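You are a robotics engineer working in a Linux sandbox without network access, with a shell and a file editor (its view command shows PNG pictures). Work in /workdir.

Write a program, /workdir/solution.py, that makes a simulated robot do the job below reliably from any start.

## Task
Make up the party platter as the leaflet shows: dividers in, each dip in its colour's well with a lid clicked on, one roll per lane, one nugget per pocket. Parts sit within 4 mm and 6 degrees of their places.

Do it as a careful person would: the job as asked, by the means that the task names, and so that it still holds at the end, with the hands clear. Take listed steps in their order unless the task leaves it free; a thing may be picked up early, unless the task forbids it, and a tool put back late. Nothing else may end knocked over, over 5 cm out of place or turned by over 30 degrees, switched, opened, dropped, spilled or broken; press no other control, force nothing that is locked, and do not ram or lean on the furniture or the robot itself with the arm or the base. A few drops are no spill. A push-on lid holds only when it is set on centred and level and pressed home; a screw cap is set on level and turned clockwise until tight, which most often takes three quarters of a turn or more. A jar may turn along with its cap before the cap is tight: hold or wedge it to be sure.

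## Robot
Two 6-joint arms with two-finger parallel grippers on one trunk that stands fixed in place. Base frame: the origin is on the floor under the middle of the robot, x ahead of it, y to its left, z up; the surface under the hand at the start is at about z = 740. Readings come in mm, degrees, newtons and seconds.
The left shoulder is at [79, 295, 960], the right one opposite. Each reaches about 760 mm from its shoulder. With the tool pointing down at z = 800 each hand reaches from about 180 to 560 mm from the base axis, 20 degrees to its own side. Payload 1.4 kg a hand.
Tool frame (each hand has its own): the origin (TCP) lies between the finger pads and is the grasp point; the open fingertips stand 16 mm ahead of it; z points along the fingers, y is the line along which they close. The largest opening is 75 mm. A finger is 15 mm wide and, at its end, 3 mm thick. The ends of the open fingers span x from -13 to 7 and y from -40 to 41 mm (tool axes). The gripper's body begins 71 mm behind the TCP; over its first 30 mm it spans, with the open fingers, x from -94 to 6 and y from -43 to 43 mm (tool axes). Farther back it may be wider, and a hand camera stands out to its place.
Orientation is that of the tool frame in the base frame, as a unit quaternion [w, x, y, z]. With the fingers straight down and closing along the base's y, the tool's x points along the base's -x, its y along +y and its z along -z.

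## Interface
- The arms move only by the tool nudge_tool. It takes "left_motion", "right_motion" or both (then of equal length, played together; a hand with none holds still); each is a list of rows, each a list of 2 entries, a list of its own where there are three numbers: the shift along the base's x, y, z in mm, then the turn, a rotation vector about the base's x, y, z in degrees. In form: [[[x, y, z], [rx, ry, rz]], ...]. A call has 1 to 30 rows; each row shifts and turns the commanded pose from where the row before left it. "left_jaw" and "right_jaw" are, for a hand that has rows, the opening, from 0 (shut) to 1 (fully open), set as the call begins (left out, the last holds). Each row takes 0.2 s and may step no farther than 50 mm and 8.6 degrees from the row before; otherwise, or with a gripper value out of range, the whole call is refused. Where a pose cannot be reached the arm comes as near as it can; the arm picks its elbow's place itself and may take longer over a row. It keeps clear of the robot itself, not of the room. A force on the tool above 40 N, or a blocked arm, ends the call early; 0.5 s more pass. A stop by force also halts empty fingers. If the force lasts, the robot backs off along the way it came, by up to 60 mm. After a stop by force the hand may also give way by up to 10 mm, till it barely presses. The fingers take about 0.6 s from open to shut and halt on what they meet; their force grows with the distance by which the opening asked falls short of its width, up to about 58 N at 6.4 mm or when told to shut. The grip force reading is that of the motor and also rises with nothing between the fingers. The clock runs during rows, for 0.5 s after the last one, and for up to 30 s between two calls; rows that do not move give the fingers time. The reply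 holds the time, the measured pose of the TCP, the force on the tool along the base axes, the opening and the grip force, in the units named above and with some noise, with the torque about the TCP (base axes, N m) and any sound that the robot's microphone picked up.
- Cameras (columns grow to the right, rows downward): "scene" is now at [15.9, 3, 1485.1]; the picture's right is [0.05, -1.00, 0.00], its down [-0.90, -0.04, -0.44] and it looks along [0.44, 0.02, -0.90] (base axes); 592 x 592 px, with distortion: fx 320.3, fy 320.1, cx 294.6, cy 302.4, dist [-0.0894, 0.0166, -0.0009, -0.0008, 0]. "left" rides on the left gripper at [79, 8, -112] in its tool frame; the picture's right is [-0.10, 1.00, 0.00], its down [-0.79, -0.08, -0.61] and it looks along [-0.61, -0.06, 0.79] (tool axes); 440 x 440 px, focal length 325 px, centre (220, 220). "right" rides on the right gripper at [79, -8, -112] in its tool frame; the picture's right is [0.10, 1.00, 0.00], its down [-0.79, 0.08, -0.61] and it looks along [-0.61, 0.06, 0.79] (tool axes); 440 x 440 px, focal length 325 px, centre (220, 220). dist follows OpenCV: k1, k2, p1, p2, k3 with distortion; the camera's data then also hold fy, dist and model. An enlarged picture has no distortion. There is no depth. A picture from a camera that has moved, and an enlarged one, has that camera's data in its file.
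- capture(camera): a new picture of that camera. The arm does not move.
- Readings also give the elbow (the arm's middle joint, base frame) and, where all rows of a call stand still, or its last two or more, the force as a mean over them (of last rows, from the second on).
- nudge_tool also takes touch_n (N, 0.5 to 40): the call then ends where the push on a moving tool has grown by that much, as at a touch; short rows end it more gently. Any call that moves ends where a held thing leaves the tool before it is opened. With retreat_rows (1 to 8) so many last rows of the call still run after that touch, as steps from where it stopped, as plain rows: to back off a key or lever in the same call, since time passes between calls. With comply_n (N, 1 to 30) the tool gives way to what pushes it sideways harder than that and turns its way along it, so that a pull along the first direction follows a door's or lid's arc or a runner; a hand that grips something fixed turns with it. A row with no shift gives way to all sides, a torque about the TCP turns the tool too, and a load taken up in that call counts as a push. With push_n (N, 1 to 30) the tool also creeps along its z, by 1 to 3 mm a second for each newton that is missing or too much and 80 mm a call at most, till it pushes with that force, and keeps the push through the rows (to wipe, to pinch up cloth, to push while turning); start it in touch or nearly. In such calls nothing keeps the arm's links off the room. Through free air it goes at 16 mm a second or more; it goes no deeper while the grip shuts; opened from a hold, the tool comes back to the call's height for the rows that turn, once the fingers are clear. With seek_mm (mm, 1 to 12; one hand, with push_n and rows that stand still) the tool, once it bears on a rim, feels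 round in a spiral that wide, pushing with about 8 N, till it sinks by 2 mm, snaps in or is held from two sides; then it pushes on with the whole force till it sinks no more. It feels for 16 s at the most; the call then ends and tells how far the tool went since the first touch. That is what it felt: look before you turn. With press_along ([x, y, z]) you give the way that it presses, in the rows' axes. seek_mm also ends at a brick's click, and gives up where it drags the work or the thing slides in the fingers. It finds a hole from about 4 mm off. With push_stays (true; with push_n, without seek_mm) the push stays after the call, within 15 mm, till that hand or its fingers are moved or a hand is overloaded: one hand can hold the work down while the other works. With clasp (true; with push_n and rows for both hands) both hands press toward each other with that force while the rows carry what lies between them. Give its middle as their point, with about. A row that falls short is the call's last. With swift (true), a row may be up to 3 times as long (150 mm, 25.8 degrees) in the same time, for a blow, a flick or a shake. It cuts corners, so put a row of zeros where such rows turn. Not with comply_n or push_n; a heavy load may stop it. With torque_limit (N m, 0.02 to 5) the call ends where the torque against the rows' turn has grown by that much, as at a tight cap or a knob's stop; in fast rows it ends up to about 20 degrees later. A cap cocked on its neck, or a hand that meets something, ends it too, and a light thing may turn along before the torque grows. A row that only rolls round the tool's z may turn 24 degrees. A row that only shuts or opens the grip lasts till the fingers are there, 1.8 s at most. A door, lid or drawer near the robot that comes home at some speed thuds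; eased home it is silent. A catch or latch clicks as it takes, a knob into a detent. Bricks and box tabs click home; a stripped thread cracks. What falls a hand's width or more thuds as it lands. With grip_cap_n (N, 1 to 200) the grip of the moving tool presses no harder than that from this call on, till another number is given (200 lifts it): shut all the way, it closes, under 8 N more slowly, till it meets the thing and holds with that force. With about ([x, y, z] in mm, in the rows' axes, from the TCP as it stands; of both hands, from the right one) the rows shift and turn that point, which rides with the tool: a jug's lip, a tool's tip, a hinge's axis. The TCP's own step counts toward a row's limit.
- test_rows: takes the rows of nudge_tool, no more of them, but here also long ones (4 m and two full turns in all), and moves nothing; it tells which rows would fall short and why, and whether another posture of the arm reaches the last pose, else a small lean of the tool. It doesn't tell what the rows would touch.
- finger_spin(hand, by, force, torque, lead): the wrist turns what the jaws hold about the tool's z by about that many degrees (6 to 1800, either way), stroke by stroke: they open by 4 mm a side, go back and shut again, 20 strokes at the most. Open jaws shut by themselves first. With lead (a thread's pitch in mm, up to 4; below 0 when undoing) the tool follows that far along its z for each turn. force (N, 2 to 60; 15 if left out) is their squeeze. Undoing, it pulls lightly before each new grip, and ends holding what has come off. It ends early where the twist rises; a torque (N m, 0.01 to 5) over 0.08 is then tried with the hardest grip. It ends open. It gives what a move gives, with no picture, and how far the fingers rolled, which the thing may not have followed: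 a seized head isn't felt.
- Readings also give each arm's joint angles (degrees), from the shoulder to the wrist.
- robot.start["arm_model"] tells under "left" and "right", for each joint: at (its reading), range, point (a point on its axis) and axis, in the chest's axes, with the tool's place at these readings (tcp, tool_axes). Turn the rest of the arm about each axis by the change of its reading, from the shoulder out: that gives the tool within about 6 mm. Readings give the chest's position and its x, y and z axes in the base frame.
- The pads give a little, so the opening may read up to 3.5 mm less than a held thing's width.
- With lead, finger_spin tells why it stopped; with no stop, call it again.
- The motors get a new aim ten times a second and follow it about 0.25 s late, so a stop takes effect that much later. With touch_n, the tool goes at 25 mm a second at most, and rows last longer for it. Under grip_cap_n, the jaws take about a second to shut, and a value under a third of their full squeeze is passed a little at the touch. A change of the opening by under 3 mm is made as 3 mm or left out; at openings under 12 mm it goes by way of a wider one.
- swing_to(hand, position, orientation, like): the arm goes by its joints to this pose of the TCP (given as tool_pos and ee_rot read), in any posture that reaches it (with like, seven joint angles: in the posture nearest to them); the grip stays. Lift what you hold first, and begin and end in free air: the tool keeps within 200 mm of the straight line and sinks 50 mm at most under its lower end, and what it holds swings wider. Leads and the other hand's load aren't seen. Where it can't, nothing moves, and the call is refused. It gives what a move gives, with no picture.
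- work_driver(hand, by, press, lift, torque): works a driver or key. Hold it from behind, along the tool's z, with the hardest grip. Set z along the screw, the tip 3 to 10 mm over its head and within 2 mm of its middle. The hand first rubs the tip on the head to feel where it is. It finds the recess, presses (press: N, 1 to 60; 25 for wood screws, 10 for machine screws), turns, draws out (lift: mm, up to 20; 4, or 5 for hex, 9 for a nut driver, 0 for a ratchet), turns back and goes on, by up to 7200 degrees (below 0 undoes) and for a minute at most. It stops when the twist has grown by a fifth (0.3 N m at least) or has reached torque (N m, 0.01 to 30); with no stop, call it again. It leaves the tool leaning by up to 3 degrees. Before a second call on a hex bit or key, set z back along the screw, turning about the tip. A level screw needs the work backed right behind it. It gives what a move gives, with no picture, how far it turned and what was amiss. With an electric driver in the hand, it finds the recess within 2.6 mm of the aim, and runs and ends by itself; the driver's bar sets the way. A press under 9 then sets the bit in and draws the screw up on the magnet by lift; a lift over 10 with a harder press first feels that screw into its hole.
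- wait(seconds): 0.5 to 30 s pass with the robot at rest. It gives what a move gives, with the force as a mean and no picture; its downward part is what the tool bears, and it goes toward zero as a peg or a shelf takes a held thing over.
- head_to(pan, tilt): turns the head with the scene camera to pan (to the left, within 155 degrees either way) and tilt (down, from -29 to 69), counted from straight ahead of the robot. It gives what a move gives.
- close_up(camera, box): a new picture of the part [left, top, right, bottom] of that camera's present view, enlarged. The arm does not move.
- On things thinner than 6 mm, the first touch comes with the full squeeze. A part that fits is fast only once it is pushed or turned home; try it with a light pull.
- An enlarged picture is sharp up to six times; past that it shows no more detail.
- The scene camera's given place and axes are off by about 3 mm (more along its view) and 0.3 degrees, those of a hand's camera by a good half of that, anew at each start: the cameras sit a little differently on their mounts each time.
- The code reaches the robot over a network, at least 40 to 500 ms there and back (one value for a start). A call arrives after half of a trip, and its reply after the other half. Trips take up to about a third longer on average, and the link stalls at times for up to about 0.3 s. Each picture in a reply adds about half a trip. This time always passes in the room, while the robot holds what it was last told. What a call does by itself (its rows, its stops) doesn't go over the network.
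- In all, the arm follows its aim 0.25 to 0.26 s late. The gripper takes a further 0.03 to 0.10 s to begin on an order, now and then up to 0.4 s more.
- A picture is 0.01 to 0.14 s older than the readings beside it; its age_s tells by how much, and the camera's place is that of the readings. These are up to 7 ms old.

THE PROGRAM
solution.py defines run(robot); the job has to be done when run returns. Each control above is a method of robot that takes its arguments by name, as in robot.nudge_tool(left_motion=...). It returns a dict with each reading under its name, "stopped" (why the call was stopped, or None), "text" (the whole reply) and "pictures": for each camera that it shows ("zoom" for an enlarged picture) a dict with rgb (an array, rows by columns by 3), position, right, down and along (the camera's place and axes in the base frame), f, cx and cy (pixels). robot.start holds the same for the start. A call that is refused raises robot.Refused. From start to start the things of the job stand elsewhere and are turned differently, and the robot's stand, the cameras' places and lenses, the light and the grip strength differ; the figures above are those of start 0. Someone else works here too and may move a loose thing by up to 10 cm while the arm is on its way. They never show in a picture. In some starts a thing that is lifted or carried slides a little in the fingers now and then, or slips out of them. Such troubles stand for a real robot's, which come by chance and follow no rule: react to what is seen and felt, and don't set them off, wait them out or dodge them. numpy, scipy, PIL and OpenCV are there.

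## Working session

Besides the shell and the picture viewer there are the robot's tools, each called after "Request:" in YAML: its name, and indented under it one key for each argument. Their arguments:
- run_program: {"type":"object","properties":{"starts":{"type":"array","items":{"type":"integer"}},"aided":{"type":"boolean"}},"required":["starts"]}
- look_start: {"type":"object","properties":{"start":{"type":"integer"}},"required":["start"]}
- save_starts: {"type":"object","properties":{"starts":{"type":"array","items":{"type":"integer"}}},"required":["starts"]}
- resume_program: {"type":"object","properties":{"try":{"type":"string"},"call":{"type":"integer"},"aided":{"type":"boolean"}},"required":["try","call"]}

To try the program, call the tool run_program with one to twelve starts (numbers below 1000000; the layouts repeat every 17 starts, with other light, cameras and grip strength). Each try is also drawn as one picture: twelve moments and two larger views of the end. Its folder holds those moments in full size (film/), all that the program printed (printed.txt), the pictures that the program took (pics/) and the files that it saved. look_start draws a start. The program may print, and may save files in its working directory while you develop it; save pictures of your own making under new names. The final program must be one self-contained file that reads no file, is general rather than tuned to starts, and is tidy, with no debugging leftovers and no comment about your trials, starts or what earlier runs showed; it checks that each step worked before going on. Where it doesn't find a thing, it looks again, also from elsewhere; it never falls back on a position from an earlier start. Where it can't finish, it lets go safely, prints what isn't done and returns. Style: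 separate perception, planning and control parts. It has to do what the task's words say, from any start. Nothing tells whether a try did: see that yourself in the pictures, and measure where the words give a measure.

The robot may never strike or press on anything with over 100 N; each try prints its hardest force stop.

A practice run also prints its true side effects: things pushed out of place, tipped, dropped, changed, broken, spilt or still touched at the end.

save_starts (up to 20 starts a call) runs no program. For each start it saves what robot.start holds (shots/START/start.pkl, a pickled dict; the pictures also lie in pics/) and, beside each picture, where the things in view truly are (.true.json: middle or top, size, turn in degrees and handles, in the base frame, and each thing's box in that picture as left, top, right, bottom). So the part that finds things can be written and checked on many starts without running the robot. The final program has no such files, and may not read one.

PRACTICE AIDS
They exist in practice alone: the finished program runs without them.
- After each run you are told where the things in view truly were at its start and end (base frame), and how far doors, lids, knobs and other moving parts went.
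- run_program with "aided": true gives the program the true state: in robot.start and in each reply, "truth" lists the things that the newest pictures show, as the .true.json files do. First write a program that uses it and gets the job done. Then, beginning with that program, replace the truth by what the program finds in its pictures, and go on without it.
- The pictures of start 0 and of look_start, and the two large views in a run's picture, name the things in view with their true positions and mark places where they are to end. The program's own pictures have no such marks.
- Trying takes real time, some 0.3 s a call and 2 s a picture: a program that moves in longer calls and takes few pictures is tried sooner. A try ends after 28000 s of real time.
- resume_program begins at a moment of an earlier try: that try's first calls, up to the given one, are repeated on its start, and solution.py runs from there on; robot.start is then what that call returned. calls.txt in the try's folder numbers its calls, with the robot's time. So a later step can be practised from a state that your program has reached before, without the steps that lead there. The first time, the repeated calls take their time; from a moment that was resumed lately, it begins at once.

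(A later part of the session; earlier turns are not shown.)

```bash
cd /workdir; cat src/75_moves.py src/80_arm.py
```

```text
# ======================================================================================
# Planning: grips and moves
# ======================================================================================

class Grips:
    """The ways to hold a kind of part: tool poses in the part's frame, with a cost and a width each.

    The tool's axis passes through the part at a level above its middle and some way along it,
    and the fingertips reach a depth beyond that point.
    """

    def __init__(self, kind, levels, depths, yaws, tilts, leans=(0,), alongs=(0,), best_tilt=0):
        yaw, tilt, lean, along, level, depth = combinations(yaws, tilts, leans, alongs, levels, depths)
        R = pointing(yaw, tilt, lean)
        self.tools = frame(np.c_[along, 0 * along, level] + R[:, :, 2] * (depth - FINGER_TIP)[:, None], R)
        self.widths = np.ptp(R[:, :, 1] @ kind.hull.T, axis=1)
        skew = 0 if kind.round else abs(wrap(yaw, 180))
        self.costs = (((tilt - best_tilt) / 25) ** 2 + (lean / 11) ** 2 + (along / (0.35 * kind.half[0])) ** 2
                      + 3 * (1 - depth / depths[0]) ** 2 + level - levels[0] + np.minimum(skew / 12, 4))


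ALL_ROUND = range(0, 360, 15)
GRIPS = {
    DIVIDER: Grips(DIVIDER, (9,), (10, 6), (0, 180), range(-20, 41, 5), alongs=range(-60, 61, 15), best_tilt=15),
    CUP: Grips(CUP, (13,), (11, 8), ALL_ROUND, range(-20, 46, 5)),
    LID: Grips(LID, (1.5,), (4, 3, 2), ALL_ROUND, range(-20, 36, 5)),
    ROLL: Grips(ROLL, (0,), (7, 5, 3, 1), (0, 180), range(-30, 41, 10), range(-42, 43, 6), range(-30, 31, 15)),
    NUGGET: Grips(NUGGET, (0, 3), (7, 5, 3, 0, -3), ALL_ROUND, (*range(-30, 31, 10), 36, 42, 46, 49, 52),
                  (-20, -14, -7, 0, 7, 14, 20)),
}

# Each: how much wider than the part the fingers open, the margins beside and under them, and what that costs.
PICK_OPENINGS = ((15, 4, 1.8, 0.0), (9, 2, 1.8, 0.7), (5.5, 1, 0.5, 2.5), (6, 1, -1, 8.0))
RELEASE_OPENINGS = ((9, 3, 2.2, 0.0), (5.5, 2, 2.2, 0.3), (5, 1, 1, 1.8))


@dataclass
class Move:
    """One pick and place."""
    part: Part
    hand: str
    choice: int                # of the kind's grips
    pick_gap: float
    release_gap: float
    goal: np.ndarray           # where the part is let go
    cost: float
    place: Place = None        # none for a stop on the way

    @property
    def grip(self):
        return GRIPS[self.part.kind].tools[self.choice]

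    @property
    def width(self):
        return GRIPS[self.part.kind].widths[self.choice]


def rate_grips(model, room, kind, pose, chosen, openings):
    """For some of a kind's grips: what it costs to use each on a part at a pose, and how wide to open."""
    grips, foot = GRIPS[kind], apply(pose, kind.hull)[:, 2].min()
    tools, widths = pose @ grips.tools[chosen], grips.widths[chosen]
    if not len(chosen):
        return widths, widths
    above = hovering(tools, foot)
    between = [shifted(tools, (above - tools)[:, :3, 3] * share) for share in (0.3, 0.6)]
    effort = strain(model, tools, widths.max() + 6)
    for stop in (above, *between):
        able = np.isfinite(effort)
        effort[able] = np.maximum(effort[able], strain(model, stop[able], widths.max() + 6))
    costs, gaps = np.full(len(tools), np.inf), np.zeros(len(tools))
    for width, (wider, margin, headroom, price) in itertools.product(np.unique(widths.round()), openings):
        left = np.flatnonzero(np.isfinite(effort) & np.isinf(costs) & (widths.round() == width))
        gap = min(max(width + wider, 14), FULL_GAP)
        for stop in (tools, *between):
            left = left[room.clearance(stop[left], hand_points(width, gap), margin) > headroom]
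        costs[left], gaps[left] = effort[left] + price, gap
    return costs, gaps


class Planner:
    """Chooses the next move toward filling some places."""
    EASY, RELAY = 5.0, 2.0
    TIERS = 0, 1, 2.5, 5, 8, 12, np.inf

    def __init__(self, table, setbacks=0):
        self.table, self.setbacks = table, setbacks
        self.models = {hand: table.calibration.arm(hand) for hand in SIDE}
        self.rooms, self.known_picks = {}, {}

    def room(self, part):
        if part not in self.rooms:
            self.rooms[part] = Room(self.table, without=part)
        return self.rooms[part]

    def picks(self, part, pose, hand, tier):
        """The grips of one range of cost that take a part at a pose, with their costs and openings."""
        key = part, pose.tobytes(), hand, tier
        if key not in self.known_picks:
            own = GRIPS[part.kind].costs
            own = own + np.random.default_rng(self.setbacks).random(len(own)) * min(0.5 * self.setbacks, 4)
            chosen = np.flatnonzero((own >= tier[0]) & (own < tier[1]))
            costs, gaps = rate_grips(self.models[hand], self.room(part), part.kind, pose, chosen, PICK_OPENINGS)
            self.known_picks[key] = chosen, costs + own[chosen], gaps
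        return self.known_picks[key]

    def direct(self, part, start, goal, limit=np.inf):
        """The best single move that takes a part from one pose to another for less than a limit."""
        kind, room, best = part.kind, self.room(part), None
        for tier, (hand, model) in itertools.product(zip(self.TIERS, self.TIERS[1:]), self.models.items()):
            if tier[0] >= limit:
                break
            chosen, pick_costs, pick_gaps = self.picks(part, start, hand, tier)
            for turn, drop in itertools.product(range(0, 360, 30 if kind.round else 180), (0, 1.5, 3) if kind.food else (0,)):
                able = np.flatnonzero(pick_costs < limit)
                end = shifted(goal @ frame(R=rz(turn)), UP * drop)
                costs, gaps = rate_grips(model, room, kind, end, chosen[able], RELEASE_OPENINGS)
                costs += pick_costs[able] + 0.3 * drop + abs(wrap(heading(end) - heading(start))) / 200
                if costs.min(initial=np.inf) < limit:
                    k, limit = costs.argmin(), costs.min()
                    best = Move(part, hand, chosen[able[k]], pick_gaps[able[k]], gaps[k], end, limit)
        return best

    def stops(self, part):
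        """Free, level spots on the boards where a part can be put down on its way, the handiest first."""
        table, kind, room = self.table, part.kind, self.room(part)
        x, y, yaw = combinations(range(250, 480, 25), range(-450, 460, 25), (0, 90))
        spots = frame(np.c_[x, y, 0 * x + TABLE + BOARD + kind.half[2]], table.platter[:3, :3] @ rz(yaw))
        under = apply(spots, surface(-kind.half * [1, 1, 0], kind.half * [1, 1, 0], 8))
        level = (room.height(under, 14) < TABLE + BOARD + 1) & (room.height(under, 0) > TABLE + BOARD - 1)
        spots = spots[level.all(1) & (np.linalg.norm(spots[:, :3, 3] - part.centre, axis=1) > 30)]
        order = np.linalg.norm(spots[:, :2, 3] - (330, np.sign(part.centre[1]) * 230), axis=1).argsort()
        return list(spots[order[:15:3]]) if kind is not DIVIDER else []

    def relay(self, part, place, limit):
        """The first of several moves that take a part to a place, with the cost of them all."""
        table, goal, best = self.table, self.table.goal(place), None
        pockets = [table.goal(other) for other in table.places_of(part.kind)
                   if part.kind is NUGGET and other is not place and not table.blocker(other)]
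        for stop in pockets + self.stops(part):
            first = self.direct(part, part.pose, stop, limit - self.RELAY)
            if first:
                second = self.direct(part, stop, goal, limit - self.RELAY - first.cost)
                first.cost += self.RELAY + (second.cost if second else 40 + norm(stop[:3, 3] - goal[:3, 3]) / 50)
                if first.cost < limit:
                    best, limit = first, first.cost
        return best

    def aside(self, part):
        return next(filter(None, (self.direct(part, part.pose, stop) for stop in self.stops(part))), None)

    def fill(self, place):
        table, best = self.table, None
        blocker = table.blocker(place)
        if blocker and not table.suits(blocker, place):
            return self.aside(blocker)
        kept = [table.occupant(other) for other in table.places[:table.places.index(place)]]
        parts = [blocker] if blocker else [part for part in table.parts if table.suits(part, place) and part not in kept]
        for part in sorted(parts, key=table.settled):
            if not (best and table.settled(part) and best.cost < self.EASY):
                best = self.direct(part, part.pose, table.goal(place), best.cost if best else np.inf) or best
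        if best:
            best.place = place
        for part in parts if not best or best.cost > self.EASY else ():
            best = self.relay(part, place, best.cost if best else np.inf) or best
        return best

    def still_reachable(self, move, goal):
        """Whether a move's grip can put its part down at a pose."""
        room = self.room(move.part)
        return np.isfinite(rate_grips(self.models[move.hand], room, move.part.kind, goal, [move.choice], RELEASE_OPENINGS)[0][0])

    def still_possible(self, move):
        """Whether a move's grip suits its part as now seen; sets the opening anew."""
        part = move.part
        (cost,), (gap,) = rate_grips(self.models[move.hand], self.room(part), part.kind, part.pose, [move.choice], PICK_OPENINGS)
        move.pick_gap = gap
        return np.isfinite(cost)

    def press(self, lid):
        """The hand and the tool pose that put shut fingertips on the middle of a lid."""
        R = pointing(*combinations(ALL_ROUND, range(-20, 36, 5)))
        lowest = np.c_[np.clip(-R[:, 2, 0] * 30, -4, 5), 0 * R[:, 2, 0], 0 * R[:, 2, 0] + FINGER_TIP]
        tools = frame(lid.centre + UP * LID.half[2] - (R @ lowest[..., None])[..., 0], R)
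        costs = {hand: strain(model, tools, 0) + strain(model, hovering(tools, lid.centre[2]), 0) + 10 * (1 + R[:, 2, 2])
                 for hand, model in self.models.items()}
        hand = min(costs, key=lambda hand: costs[hand].min())
        return hand, tools[costs[hand].argmin()]

    def next_move(self, places):
        return next(filter(None, map(self.fill, places)), None)


# ======================================================================================
# Control: one arm
# ======================================================================================

class Setback(Exception):
    """A step did not go as planned; the job looks again and tries anew."""


class Arm:
    """Moves one arm to true poses, making up for its errors and for the friction in its joints."""
    STILL = [[0.0, 0.0, 0.0], [0.0, 0.0, 0.0]]
    FRICTION = np.array([0.1, 0.3, 0.1, 0.14, 0.15, 0.14])     # how far a joint's aim leads it while it turns
    CHANCE = np.array([0.3, 0.2, 0.55, 0.55, 0.3, 0.3])        # the share of a joint's miss that will not recur
    JAMMED = 4.0

    def __init__(self, robot, hand, calibration):
        self.robot, self.hand, self.calibration = robot, hand, calibration
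        self.reply, self.lead, self.heard = robot.start, np.zeros(6), ""

    @property
    def model(self):
        return self.calibration.arm(self.hand)

    @property
    def joints(self):
        """The joints' readings, refined by that of the tool's position, which is finer."""
        q = np.delete(self.reply[self.hand + "_joint angles"], 2)
        tool, *nudged = forward(self.hand, q + np.vstack([np.zeros(6), np.eye(6) / 10]))[:, :3, 3]
        J = (nudged - tool).T * 10
        return q + J.T @ np.linalg.solve(J @ J.T + 2 * np.eye(3), self.reply[self.hand + "_tool_pos"] - tool)

    @property
    def pose(self):
        return self.model.true_pose(self.joints)

    @property
    def gap(self):
        return float(self.reply[self.hand + "_finger_gap"])

    def call(self, rows, **options):
        try:
            self.reply = self.robot.nudge_tool(**{self.hand + "_motion": rows}, **options)
        except self.robot.Refused as refusal:
            raise Setback(f"a move of the {self.hand} arm was refused: {refusal}") from refusal
        self.heard += str(self.reply.get("heard") or "")

    def send(self, rows, gap=None, **options):
        if gap is not None:
            options[self.hand + "_jaw"] = float(np.clip(gap / FULL_GAP, 0, 1))
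        for first in range(0, len(rows), 30):
            self.call(rows[first:first + 30], **options)
            if self.reply["stopped"] or "out of reach" in self.reply["text"]:
                self.lead = np.zeros(6)
                raise Setback(f"the {self.hand} arm was stopped: {self.reply['stopped'] or 'out of reach'}")

    def follow(self, path, speed, gap=None, rest=2):
        """Takes the arm through a list of joint angles, at most `speed` mm in a row, and lets it come to rest."""
        if np.isnan(path).any():
            raise Setback(f"the {self.hand} arm does not reach")
        q, lead = self.joints, self.lead
        aims = [q + lead]
        for target in path:
            lead = lead + ramp(abs(target - q), 0.03, 0.15) * (self.FRICTION * np.sign(target - q) - lead)
            aims += [q + lead] * (len(aims) == 1 and len(path) > 1) + [target + lead]
            q = target
        poses = [forward(self.hand, aims[0])]
        for a, b in zip(aims, aims[1:]):
            shift, turn = np.linalg.norm(difference(forward(self.hand, b), poses[-1]).reshape(2, 3), axis=1)
            count = int(max(shift, turn * 3, turn * speed / 7, abs(b - a)[2] * 7) / speed) + 1
            poses += list(forward(self.hand, np.linspace(a, b, count + 1)[1:]))
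        rows = [difference(b, a).reshape(2, 3).tolist() for a, b in zip(poses, poses[1:])]
        self.send(rows + [self.STILL] * rest, gap)
        self.lead = lead + self.CHANCE * np.clip(q - self.joints, -1.5, 1.5)

    def line_to(self, goal):
        """The joint angles along a straight line to a pose."""
        model, here = self.model, self.pose
        way = difference(goal, here)
        count = int(max(norm(way[:3]) / 6, norm(way[3:]) / 2)) + 1
        return np.array([model.joints(changed(here, way * k / count)) for k in range(1, count + 1)])

    def glide(self, goal, speed=7.0, rest=2):
        self.follow(self.line_to(goal), speed, rest=rest)

    def above(self, goal, way=UP):
        return float((self.pose - goal)[:3, 3] @ way)

    def back_off(self, goal, rest=2):
        """Rises to a pose, even if the command has sunk far beyond what the tool was pressing on."""
        for _ in range(5):
            self.glide(goal, rest=rest)
            if self.above(goal) > -8:
                return
        raise Setback(f"the {self.hand} hand does not come free")

    def come_down(self, goal, way, entry, points, tolerance):
        """Comes down on a pose in stages, each of which makes up for the miss of the one before.

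        It passes the height `entry` only once some points of the tool are in line within a tolerance,
        and it stops where the tool is held up. Tells whether it got there.
        """
        for height in (15, 9, 5.5, 3.5, 3, 2.5, 2.5, 2.5, 2.5):
            self.glide(shifted(goal, way * (entry + height)), 7 if height > 10 else 3)
            off = np.cross(apply(self.pose, points) - apply(goal, points), way)
            if height < 4 and np.linalg.norm(off, axis=1).max() < tolerance:
                break
        for height in np.linspace(entry, 0, int(entry / 7) + 3)[1:]:
            for _ in range(2):
                self.glide(shifted(goal, way * height), 3)
                if self.above(goal, way) < height + (self.JAMMED if height else 1.5):
                    break
            if self.above(goal, way) > height + self.JAMMED:
                return False
        return True

    def set_gap(self, gap):
        self.send([self.STILL] * 6, gap)

    def shut(self, force):
        self.send([self.STILL] * 9, 0, grip_cap_n=force)

    def push_down(self, force, **options):
        self.call([self.STILL] * 10, push_n=force, press_along=[0, 0, -1], **options)
        self.lead = np.zeros(6)

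    def feel_in(self):
        """Feels round for the opening on whose rim the load stands."""
        self.push_down(9, seek_mm=3.5)
```

```bash
cd /workdir; cat src/30_parts.py src/55_sight.py src/70_room.py
```

```text
# ======================================================================================
# The platter and its parts
# ======================================================================================

TABLE = 740.0
BOARD, BOARD_HALF = 8.0, np.array([172.5, 128.0])
LEAFLET = np.array([(x, y, z) for y in (-210, 210) for x, z in ((0, 0), (150, 262), (190, 0))], float)

# The platter's frame lies on the table under its middle, with y toward the lanes.
PLATTER_HALF = np.array([125.1, 170.0])
FLOOR, RIB_TOP, RING_TOP, RIM_TOP = 6.0, 11.2, 16.4, 26.6
RING_INNER, RING_OUTER = 22.45, 33.95
WELLS = [(x, 0.0) for x in (78.0, 0.0, -78.0)]
SLOTS = [(0.0, 42.4), (0.0, -42.4)]
LANE_PITCH, RIB_SPAN = 39.45, (62.4, 149.1)
LANES = [(k * LANE_PITCH, 106.0) for k in (2.5, 1.5, 0.5, -0.5, -1.5, -2.5)]
POCKETS = [(x, y) for y in (-136.0, -78.0) for x in (78.0, 0.0, -78.0)]
POCKET_HALF = np.array([31.5, 24.5])


def platter_relief(points):
    """The platter's height at points of its own frame."""
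    x, y = points[..., 0], points[..., 1]
    rim = outside_box(points, PLATTER_HALF)
    low_walls = (abs(wrap(x, LANE_PITCH)) < 1.7) & (y > RIB_SPAN[0]) & (y < RIB_SPAN[1])
    high_walls = abs(abs(y) - SLOTS[0][1]) < 6
    for pocket in POCKETS:
        low_walls |= abs(outside_box(points[..., :2] - pocket, POCKET_HALF)) < 1.7
    for well in WELLS:
        high_walls |= abs(np.hypot(x - well[0], y - well[1]) - (RING_INNER + RING_OUTER) / 2) < 6
    return np.select([rim > 0, rim > -3.2, high_walls, low_walls], [0, RIM_TOP, RING_TOP, RIB_TOP], FLOOR)


@dataclass(frozen=True, eq=False)
class Kind:
    """A sort of part. Its frame lies in its middle, with x along its length and z up."""
    name: str
    count: int
    half: np.ndarray
    hull: np.ndarray
    sole: tuple                # half the length and half the width of what it stands on
    grip_force: float
    entry: float               # how high above its place it meets the place's walls
    near_enough: tuple         # how many mm and degrees from its place it may seem to be
    round: bool = False
    food: bool = False
    give: float = 0.0          # by how much a soft one may be squeezed in the grip


def lathe(*rings, count=16):
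    return np.vstack([circle(count) * radius + UP * z for radius, z in rings])


def roll_hull():
    section = circle(16)[:, :2]
    section = section / (abs(section) ** 2.4).sum(1, keepdims=True) ** (1 / 2.4) * [14.2, 11.4]
    return np.vstack([np.c_[np.full(16, x), section * size]
                      for x, size in ((-49.8, 0.75), (-45.3, 1), (45.3, 1), (49.8, 0.75))])


# A nugget as it is seen, crumbs and all.
NUGGET_OUTLINE = np.array([
    [4, 0, 11], [-5.5, 3.5, 11], [1, -7, 10.5], [6.5, 6, 9.5], [-13, -1.5, 11.5], [12, -5.5, 10], [-4.5, 11, 9.5],
    [15, 4, 7.5], [7.5, -13, 9], [6.5, 13, 6.5], [-14.5, -7.5, 9], [0.5, -17.5, 6.5], [16.5, 11.5, 4],
    [-20.5, 4, 4], [18.5, -16, 4.5], [-1, 19.5, 3.5], [-17.5, -15.5, 2], [7.5, -18.5, 3], [10.5, 17, 3],
    [25.5, -9, 3], [-9, 17.5, 2.5], [23, 12.5, -1], [-23.5, 3.5, -3], [6.5, 18.5, 2], [-22, -13, 0], [-24, 0, 1],
    [23.5, -11, -7], [-5, 18, -3], [-15.5, -14.5, -10], [23, 9, -8], [5.5, -19, -2], [-22.5, -6.5, -9],
    [24, -10, -8.5], [-9.5, 16, -4.5], [-3.5, -16, -8.5], [21.5, 14.5, -7], [-23, 3, -9], [15, -16, -6],
    [-7.5, -12.5, -11.5], [-13, 3.5, -10], [3, 8, -10.5], [7, -1, -11], [-2.5, 2.5, -11]])
NUGGET_HULL = NUGGET_OUTLINE * [0.98, 0.93, 0.96]

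DIVIDER = Kind("divider", 2, np.array([120, 2, 19.0]), block([120, 2, 19]), (120, 2), 45, 21, (3.8, 3))
CUP = Kind("dip", 3, np.array([25.5, 25.5, 16]), lathe((20, -16), (25.5, 16), count=32), (20, 20), 10, 10.5, (4, 8), round=True)
LID = Kind("lid", 3, np.array([28.7, 28.7, 4.4]), lathe((28.7, -4.4), (28.7, 4.4)), (28, 28), 10, 6, (2.6, 4), round=True)
ROLL = Kind("roll", 6, np.array([50.3, 14.3, 11.5]), roll_hull(), (47, 5), 4, 9, (2.8, 4), food=True, give=6)
NUGGET = Kind("nugget", 6, np.array([24.3, 17.8, 11]), NUGGET_HULL, (15, 11), 4.5, 7, (2.8, 4), food=True)
SAUCE_RADIUS, SAUCE_LEVEL, CUP_LIP = 23.3, 11.0, (24.2, 25.6)
LID_INNER, LID_OVERLAP = 26.1, 6.0
CLIP_RAIL = box((-110, -8, -19), (110, 8, -6))     # holds the clips in which a divider stands at first

LEAFLET_STEPS = [(DIVIDER, SLOTS), (CUP, WELLS), (LID, WELLS), (ROLL, LANES), (NUGGET, POCKETS)]


@dataclass(eq=False)
class Part:
    kind: Kind
    pose: np.ndarray
    hue: float = 0.0           # of a dip's sauce

    @property
    def centre(self):
        return self.pose[:3, 3]

    @property
    def corners(self):
        return apply(self.pose, self.kind.hull)


@dataclass(eq=False)
class Place:
    """Where the leaflet wants a part, in the platter's frame."""
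    kind: Kind
    pose: np.ndarray
    hue: float = 0.0           # of a well's ring
    clicked: bool = False      # of the lid at this place
    tries: int = 0

    @classmethod
    def at(cls, kind, spot):
        foot = FLOOR + (2 * CUP.half[2] - LID_OVERLAP if kind is LID else 0)
        return cls(kind, frame((*spot, foot + kind.half[2]), rz(90 if kind is ROLL else 0)))


# ======================================================================================
# Perception: the parts, the boards and the leaflet
# ======================================================================================

def hue(view):
    return wrap(cv2.cvtColor(smooth(view.rgb, 0.8), cv2.COLOR_RGB2HSV)[..., 0] - 20) + 20


def golden(view):
    return ramp(view.layer(hue), 14, 20) * ramp(view.layer(hue), 43, 38)


def crust(view):
    return ramp(view.layer(colourfulness), 0.36, 0.48) * golden(view)


def sauce(view):
    return ramp(view.layer(colourfulness), 0.32, 0.46) * (1 - golden(view)) * (view.layer(hue) < 75)


def browning(view):
    rgb = smooth(view.rgb, 0.8)
    return (rgb[..., 0] - rgb[..., 2]) / (rgb.max(2) + 12)


def greenness(view):
    rgb = smooth(view.rgb, 0.7)
    return rgb[..., 1] - np.maximum(rgb[..., 0], rgb[..., 2])


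def bright_green(view):
    """Brightest on a divider's top edge; its faces are darker, or mirror what is near."""
    return np.maximum(view.layer(greenness), 0) * smooth(view.rgb[..., 1], 0.7) / 150


def green(view):
    """Even all over a divider, so that it falls off at its outline."""
    return ramp(view.layer(greenness) / (smooth(view.rgb[..., 1], 0.7) + 25), 0.03, 0.2)


def whiteness(view):
    return np.log(smooth(view.rgb.min(2), 0.6) + 20)


def hue_at(view, points):
    """The hue of the colourful ones among some points."""
    uv = view.project(points)[None]
    weight = sample(view.layer(colourfulness), uv)[0] ** 4 * view.clear(uv[0]) + 1e-9
    at = np.clip(uv[0], 0, np.array(view.covered.shape[::-1]) - 1).astype(int)
    return float(np.angle(weight @ np.exp(1j * DEG * view.layer(hue)[at[:, 1], at[:, 0]])) / DEG)


def ring_edges(view, pose, radius, z, side, layer, least):
    ring = circle(60)
    points, outward = apply(pose, ring * radius + UP * z), ring @ pose[:3, :3].T
    return Edges(points, across(view, points, np.cross(pose[:3, 2], outward), outward * side), layer, least)


def divider_edges(view, pose):
    """The stripe of the top edge, and the outline of the ends: upright from the side, else a corner."""
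    (length, width, height), (along, sideways, upward) = DIVIDER.half, pose[:3, :3].T
    ridge = apply(pose, np.linspace((4 - length, 0, height), (length - 4, 0, height), 40))
    m = across(view, ridge, along, sideways)
    stripe = width * (m @ sideways) * view.focal[0] / np.maximum(view.local(ridge)[:, 2], 20)
    edges, eye = [Edges(ridge, m, bright_green, 2, stripe)], apply(inverse(pose), view.eye)
    for x in (-length, length):
        near = -1 if eye[0] / x > 1 else 1
        if abs(eye[1]) > 0.4 * eye[2]:
            tangent, end = upward, [(x, near * width * np.sign(eye[1]), z) for z in range(-12, 16, 5)]
        else:
            tangent, end = sideways, [(x, y, near * height) for y in (-0.5, 0.5)]
        end = apply(pose, end)
        edges.append(Edges(end, across(view, end, tangent, along * x), green, 0.1, weight=2.0, farther=2.0))
    return edges


def cup_edges(view, pose):
    """The border of the sauce or of the lip in front of it, the pale lip's outline, and a lifted cup's foot."""
    border, lip = (ring_edges(view, pose, radius, z, 1, colourfulness, 0.04)
                   for radius, z in ((SAUCE_RADIUS, SAUCE_LEVEL), (CUP_LIP[0], CUP.half[2])))
    hidden = ((border.points - lip.points) * lip.outward).sum(1) > 0
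    border.points[hidden] = lip.points[hidden]
    edges = [border, replace(ring_edges(view, pose, CUP_LIP[1], CUP.half[2], 1, whiteness, 0.08), sure=False)]
    if pose[2, 3] > TABLE + 2 * RIM_TOP:
        points, outward = silhouette(view, apply(pose, CUP.hull), 1.5)
        low = apply(inverse(pose), points)[:, 2] < 4
        edges.append(Edges(points[low], outward[low], redness_of_light, 10, sure=False))
    return edges


def part_edges(view, kind, pose):
    if kind is DIVIDER:
        return divider_edges(view, pose)
    if kind is LID:
        return [ring_edges(view, pose, radius, LID.half[2], side, whiteness, 0.03)
                for radius, side in ((LID.half[0], 1), (LID_INNER, -1))]
    if kind is CUP:
        return cup_edges(view, pose)
    outline = NUGGET_OUTLINE if kind is NUGGET else kind.hull
    return [Edges(*silhouette(view, apply(pose, outline), 2.0), browning, 0.04)]


# How far a part may lie from where it is expected in the hand, along the tool's axes.
IN_HAND = {DIVIDER: spread([3, 1, 1.5], [1, 2, 1]), CUP: spread([3, 1.5, 1.5], [2, 4, 2]), LID: spread([3, 1.5, 1], [2, 3, 2]),
           ROLL: spread([4, 1.5, 1.5], [1.2, 1.2, 3]), NUGGET: spread([4, 2, 1.5], [4, 4, 8])}


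def squashed(kind, direction, amount):
    """A soft kind as it looks when it has been squeezed along a direction."""
    across_grip = kind.hull @ direction
    share = amount / np.ptp(across_grip)
    return replace(kind, hull=(kind.hull - np.outer(across_grip, direction) * share) * [1 + share / 4, 1, 1])


def fit_part(kind, views, expected, doubt, start=None, reach=5.0):
    """views: pairs of a view and the mask of what hides the part in it."""
    noise = 0.8 if kind.food else 0.45

    def edges_at(pose):
        return [(view, edges, covered) for view, covered in views for edges in part_edges(view, kind, pose)]

    return fit_pose(edges_at, expected, doubt, np.geomspace(reach, 2.5 * noise, 4), noise, start, 0.7 if kind.food else 1e-3)


def table_grid(z, step):
    return ground_grid((130, -680), (860, 680), z, step)


def search_dividers(view, covered):
    grid = table_grid(TABLE + BOARD + DIVIDER.half[2], 2)
    top, seen = view.flatten(view.layer(greenness) / (view.rgb[..., 1] + 25), grid, covered)
    count, labels = cv2.connectedComponents(((top > 0.08) & seen).astype(np.uint8))
    found = []
    for points in (grid[labels == k] for k in range(1, count)):
        if len(points) > 120:
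            spreads, axes = np.linalg.eigh(np.cov(points[:, :2].T))
            length = np.sqrt(3 * spreads[1]) / DIVIDER.half[0]
            yaw = wrap(np.arctan2(axes[1, 1], axes[0, 1]) / DEG, 180)
            found.append((min(length, 1 / length), frame(points.mean(0), rz(yaw))))
    return found


def search_parts(view, kind, covered):
    """Rough poses at which parts of a kind may lie, each with a score up to about one."""
    def bands(points):
        radius = np.linalg.norm(points, axis=-1)
        if kind is LID:
            off = abs(radius - (LID.half[0] + LID_INNER) / 2)
            return off < 1.3, (off > 2.5) & (off < 5)
        outside = radius - SAUCE_RADIUS if kind is CUP else outside_box(points, kind.half, 6 if kind is ROLL else 15)
        return outside < -2, (outside > 3) & (outside < 9)

    if kind is DIVIDER:
        return search_dividers(view, covered)
    image, level, step = {LID: (4 * view.layer(whiteness), LID.half[2], 1), CUP: (1.4 * view.layer(sauce), SAUCE_LEVEL, 2)
                          }.get(kind, (view.layer(crust), 0, 2))
    yaws = [0] if kind.round else np.arange(0, 180, 6 if kind is ROLL else 15)
    grid = table_grid(TABLE + BOARD + kind.half[2] + level, step)
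    found = search_shape(view, image, grid, bands, kind.half[0] + 10, yaws, kind.count + 6, 1.7 * kind.half[1], covered)
    return [(score, shifted(pose, -UP * level)) for score, pose in found]


# ======================================================================================
# Planning: where a hand fits
# ======================================================================================

CARRY_HEIGHT = TABLE + 60      # above everything that lies on the table
HALF_TABLE = 640.0             # the hands stay within this much to either side of the middle between the boards


def finger_points(shut, opened):
    """Points on both fingers, from the pads at one opening to the backs at a wider one."""
    points = []
    for z in (16, 13, 9, 4, -2, -9, -17, -26, -38, -52, -66):
        back = np.interp(z, (-70, -25, 2, 14, 16), (-70, -42, -16, -7, -4))
        front = np.interp(z, (11, 16), (8, 5))
        thickness = np.interp(z, (-66, -53, -30, -5, 11, 16), (24, 22, 13, 4.6, 3, 2))
        xs = np.linspace(back, front, 5)
        points += [(x, side * y, z) for x in xs for side in (-1, 1) for y in (shut / 2 + 1, opened / 2 + thickness)]
    return np.array(points)


CAMERA_POINTS = np.vstack([lathe((15, -21), (26, -5), (24, 12)), [(0, 0, -26)]])[:, ::-1] * [-1, 1, 1] + [86, 0, -129]
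BODY_POINTS = np.vstack([surface((-98, -52, -104), (10, 52, -68), 14), CAMERA_POINTS,
                         lathe((38, -125), (55, -150), (75, -175), (70, -220)) - [WRIST_TO_TCP[0], 0, 0]])


def hand_points(shut, opened):
    return np.vstack([finger_points(shut, opened), BODY_POINTS])


def guarded_points(gap):
    """The edges of the boxes around a hand that the robot keeps clear of its own body."""
    boxes = [((-9, 7), gap / 2 + 3.3, (-20, 16)), ((-52, 6.5), gap / 2 + 13.8, (-51, -22)),
             ((-85, 6), gap / 2 + 24, (-68, -51)), ((-94, 6), 43, (-101, -71))]
    edges = [combinations(xs, (-y, y), np.linspace(*zs, 7)).T for xs, y, zs in boxes]
    return np.vstack(edges + [CAMERA_POINTS])


def strain(model, tools, gap):
    """How awkward some tool poses are for an arm; infinite where it cannot take them."""
    q = model.rough_joints(tools)
    slack = np.nan_to_num(np.minimum(q - JOINT_LOW, JOINT_HIGH - q), nan=-1)
    stretch = 6 * ramp(np.nan_to_num(q[..., 2]), 62, JOINT_LOW[2]) ** 2
    cost = np.where(slack.min(-1) > 0, (ramp(slack, 14, 0) ** 2).sum(-1) + stretch, np.inf)
    near = np.isfinite(cost) & (tools[..., 0, 3] < PLATE_HIGH[0] + 200)
    points = apply(forward(model.hand, q[near]), guarded_points(gap))
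    from_plate = np.linalg.norm(np.maximum(np.maximum(PLATE_LOW - points, points - PLATE_HIGH), 0), axis=-1)
    from_arm = np.linalg.norm((points - shoulder(model.hand))[..., :2], axis=-1) - 62
    room = np.minimum(from_plate, from_arm).min(-1, initial=np.inf)
    cost[near] += np.where(room > 7.5, ramp(room, 20, 7.5) ** 2, np.inf)
    return cost


class Room:
    """A map of how high things reach, in cells of one mm."""
    LOW, HIGH = np.array([60, -760]), np.array([1000, 760])

    def __init__(self, table, without=None):
        self.cells = np.full(self.HIGH - self.LOW, TABLE, np.float32)
        self.widened = {}
        for board in table.boards:
            self.add(apply(board, box((*-BOARD_HALF, 0), (*BOARD_HALF, BOARD))))
        middle = np.mean([board[1, 3] for board in table.boards])
        for side in (-1, 1):
            self.fence(middle + side * HALF_TABLE, side)
        for clip in table.clips:
            self.add(apply(clip, CLIP_RAIL))
        self.add_relief(table.platter, block([*PLATTER_HALF, 0]), platter_relief)
        self.add_relief(table.leaflet, LEAFLET, lambda points: np.interp(points[..., 0], *LEAFLET[:3, ::2].T, 0, 0)
                        * (abs(points[..., 1]) < LEAFLET[:, 1].max()))
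        for part in table.parts:
            if part is not without:
                self.add(part.corners)

    def window(self, points):
        low, high = (np.clip(v[:2], self.LOW, self.HIGH).astype(int) for v in (points.min(0) - 2, points.max(0) + 3))
        (a, b), (c, d) = low - self.LOW, high - self.LOW
        return self.cells[a:c, b:d], low, high

    def add(self, corners):
        cells, low, _ = self.window(corners)
        if cells.size:
            body = np.zeros(cells.shape, np.float32)
            outline = cv2.convexHull((corners[:, 1::-1] - low[::-1]).astype(np.float32))[:, 0]
            fill(body, outline, float(corners[:, 2].max()))
            np.maximum(cells, body, out=cells)

    def fence(self, y, side):
        """Bars everything to one side of a line."""
        self.cells[:, (np.arange(self.LOW[1], self.HIGH[1]) - y) * side > 0] = 2 * TABLE

    def add_relief(self, pose, corners, relief):
        cells, low, high = self.window(apply(pose, corners))
        points = apply(inverse(pose), ground_grid(low + 0.5, high, TABLE, 1))
        np.maximum(cells, TABLE + relief(points).astype(np.float32), out=cells)

    def height(self, points, margin):
        """The highest thing within a margin of each point."""
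        if margin not in self.widened:
            disc = cv2.getStructuringElement(cv2.MORPH_ELLIPSE if margin < 6 else cv2.MORPH_RECT, (2 * margin + 1,) * 2)
            self.widened[margin] = cv2.dilate(self.cells, disc)
        at = (np.clip(points[..., :2], self.LOW, self.HIGH - 1) - self.LOW).astype(int)
        return self.widened[margin][at[..., 0], at[..., 1]]

    def clearance(self, poses, points, margin):
        """How far a body stays above everything, at each of some poses."""
        points = apply(poses, points)
        return (points[..., 2] - self.height(points, margin)).min(-1)


def way_out(tool):
    """The line along which open fingers come and go: upward, clear of the plate, and along their pads."""
    closing = tool[..., :3, 1]
    wish = UP + [0.6, 0, 0] * ramp(apply(tool, [[0, 0, FINGER_TIP]])[..., 0] - PLATE_HIGH[0], 45, 20)
    return unit(wish - closing * (closing * wish).sum(-1, keepdims=True))


def hovering(tool, foot):
    """The pose on the way out at which a part's foot has risen to the carrying height."""
    way = way_out(tool)
    return shifted(tool, way * np.maximum(CARRY_HEIGHT - foot, 30) / way[..., 2:])


def route(model, room, start, end, points, gap):
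    """Joint angles that lead from one posture to another with the hand's points in free air."""
    ends = model.rough_pose(np.array([start, end]))
    count = int(max(norm(difference(*ends)[:3]) / 22, abs(end - start).max() / 5)) + 3
    t = np.linspace(0, 1, count)[:, None]
    direct = model.rough_pose(start + (end - start) * t)
    lowest = apply(direct, points)[..., 2].min(1, keepdims=True)
    floor, bulge = min(lowest[0, 0], lowest[-1, 0]), np.minimum(1.4 * np.sin(np.pi * t), 1)
    inward = (shoulder(model.hand) + [290, 0, 0] - direct[:, :3, 3]) * [1, 1, 0]
    for rise, pull in ((0, 0), (0, 0.15), (35, 0), (35, 0.3), (90, 0), (90, 0.4), (90, 0.8), (160, 0.8)):
        tools = shifted(direct, UP * np.maximum(floor + rise * bulge - lowest, 0) + pull * bulge * inward)
        if np.isfinite(strain(model, tools[1:-1], gap)).all():
            clearance = room.clearance(tools, points, 12)
            if clearance.min() >= min(6, clearance[0], clearance[-1]):
                return model.rough_joints(tools)[1:]
    return None


def lookout(model, room, target, yaw, tilt=0.0, distance=280.0):
    """A tool pose, as near to the wish as may be, from which the hand's camera sees a point past the fingers."""
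    turn, nod, lean, farther = combinations(range(-60, 61, 10), range(-40, 31, 10), (-20, 0, 20), (-0.25, 0, 0.25, 0.5))
    R = pointing(yaw + turn, tilt + nod, lean)
    ahead = model.mount[:3, 3] + np.outer(distance * (1 + farther), model.mount[:3, :3] @ [0, -0.17, 1])
    tools = frame(target - (R @ ahead[..., None])[..., 0], R)
    cost = (turn / 30) ** 2 + (nod / 25) ** 2 + (lean / 20) ** 2 + (farther / 0.25) ** 2 + 2 * strain(model, tools, FULL_GAP)
    points = hand_points(FULL_GAP, FULL_GAP)
    cost[(room.clearance(tools, points, 25) < 20) | (apply(tools, points)[..., 2].min(1) < CARRY_HEIGHT)] = np.inf
    return tools[cost.argmin()] if np.isfinite(cost.min()) else None
```

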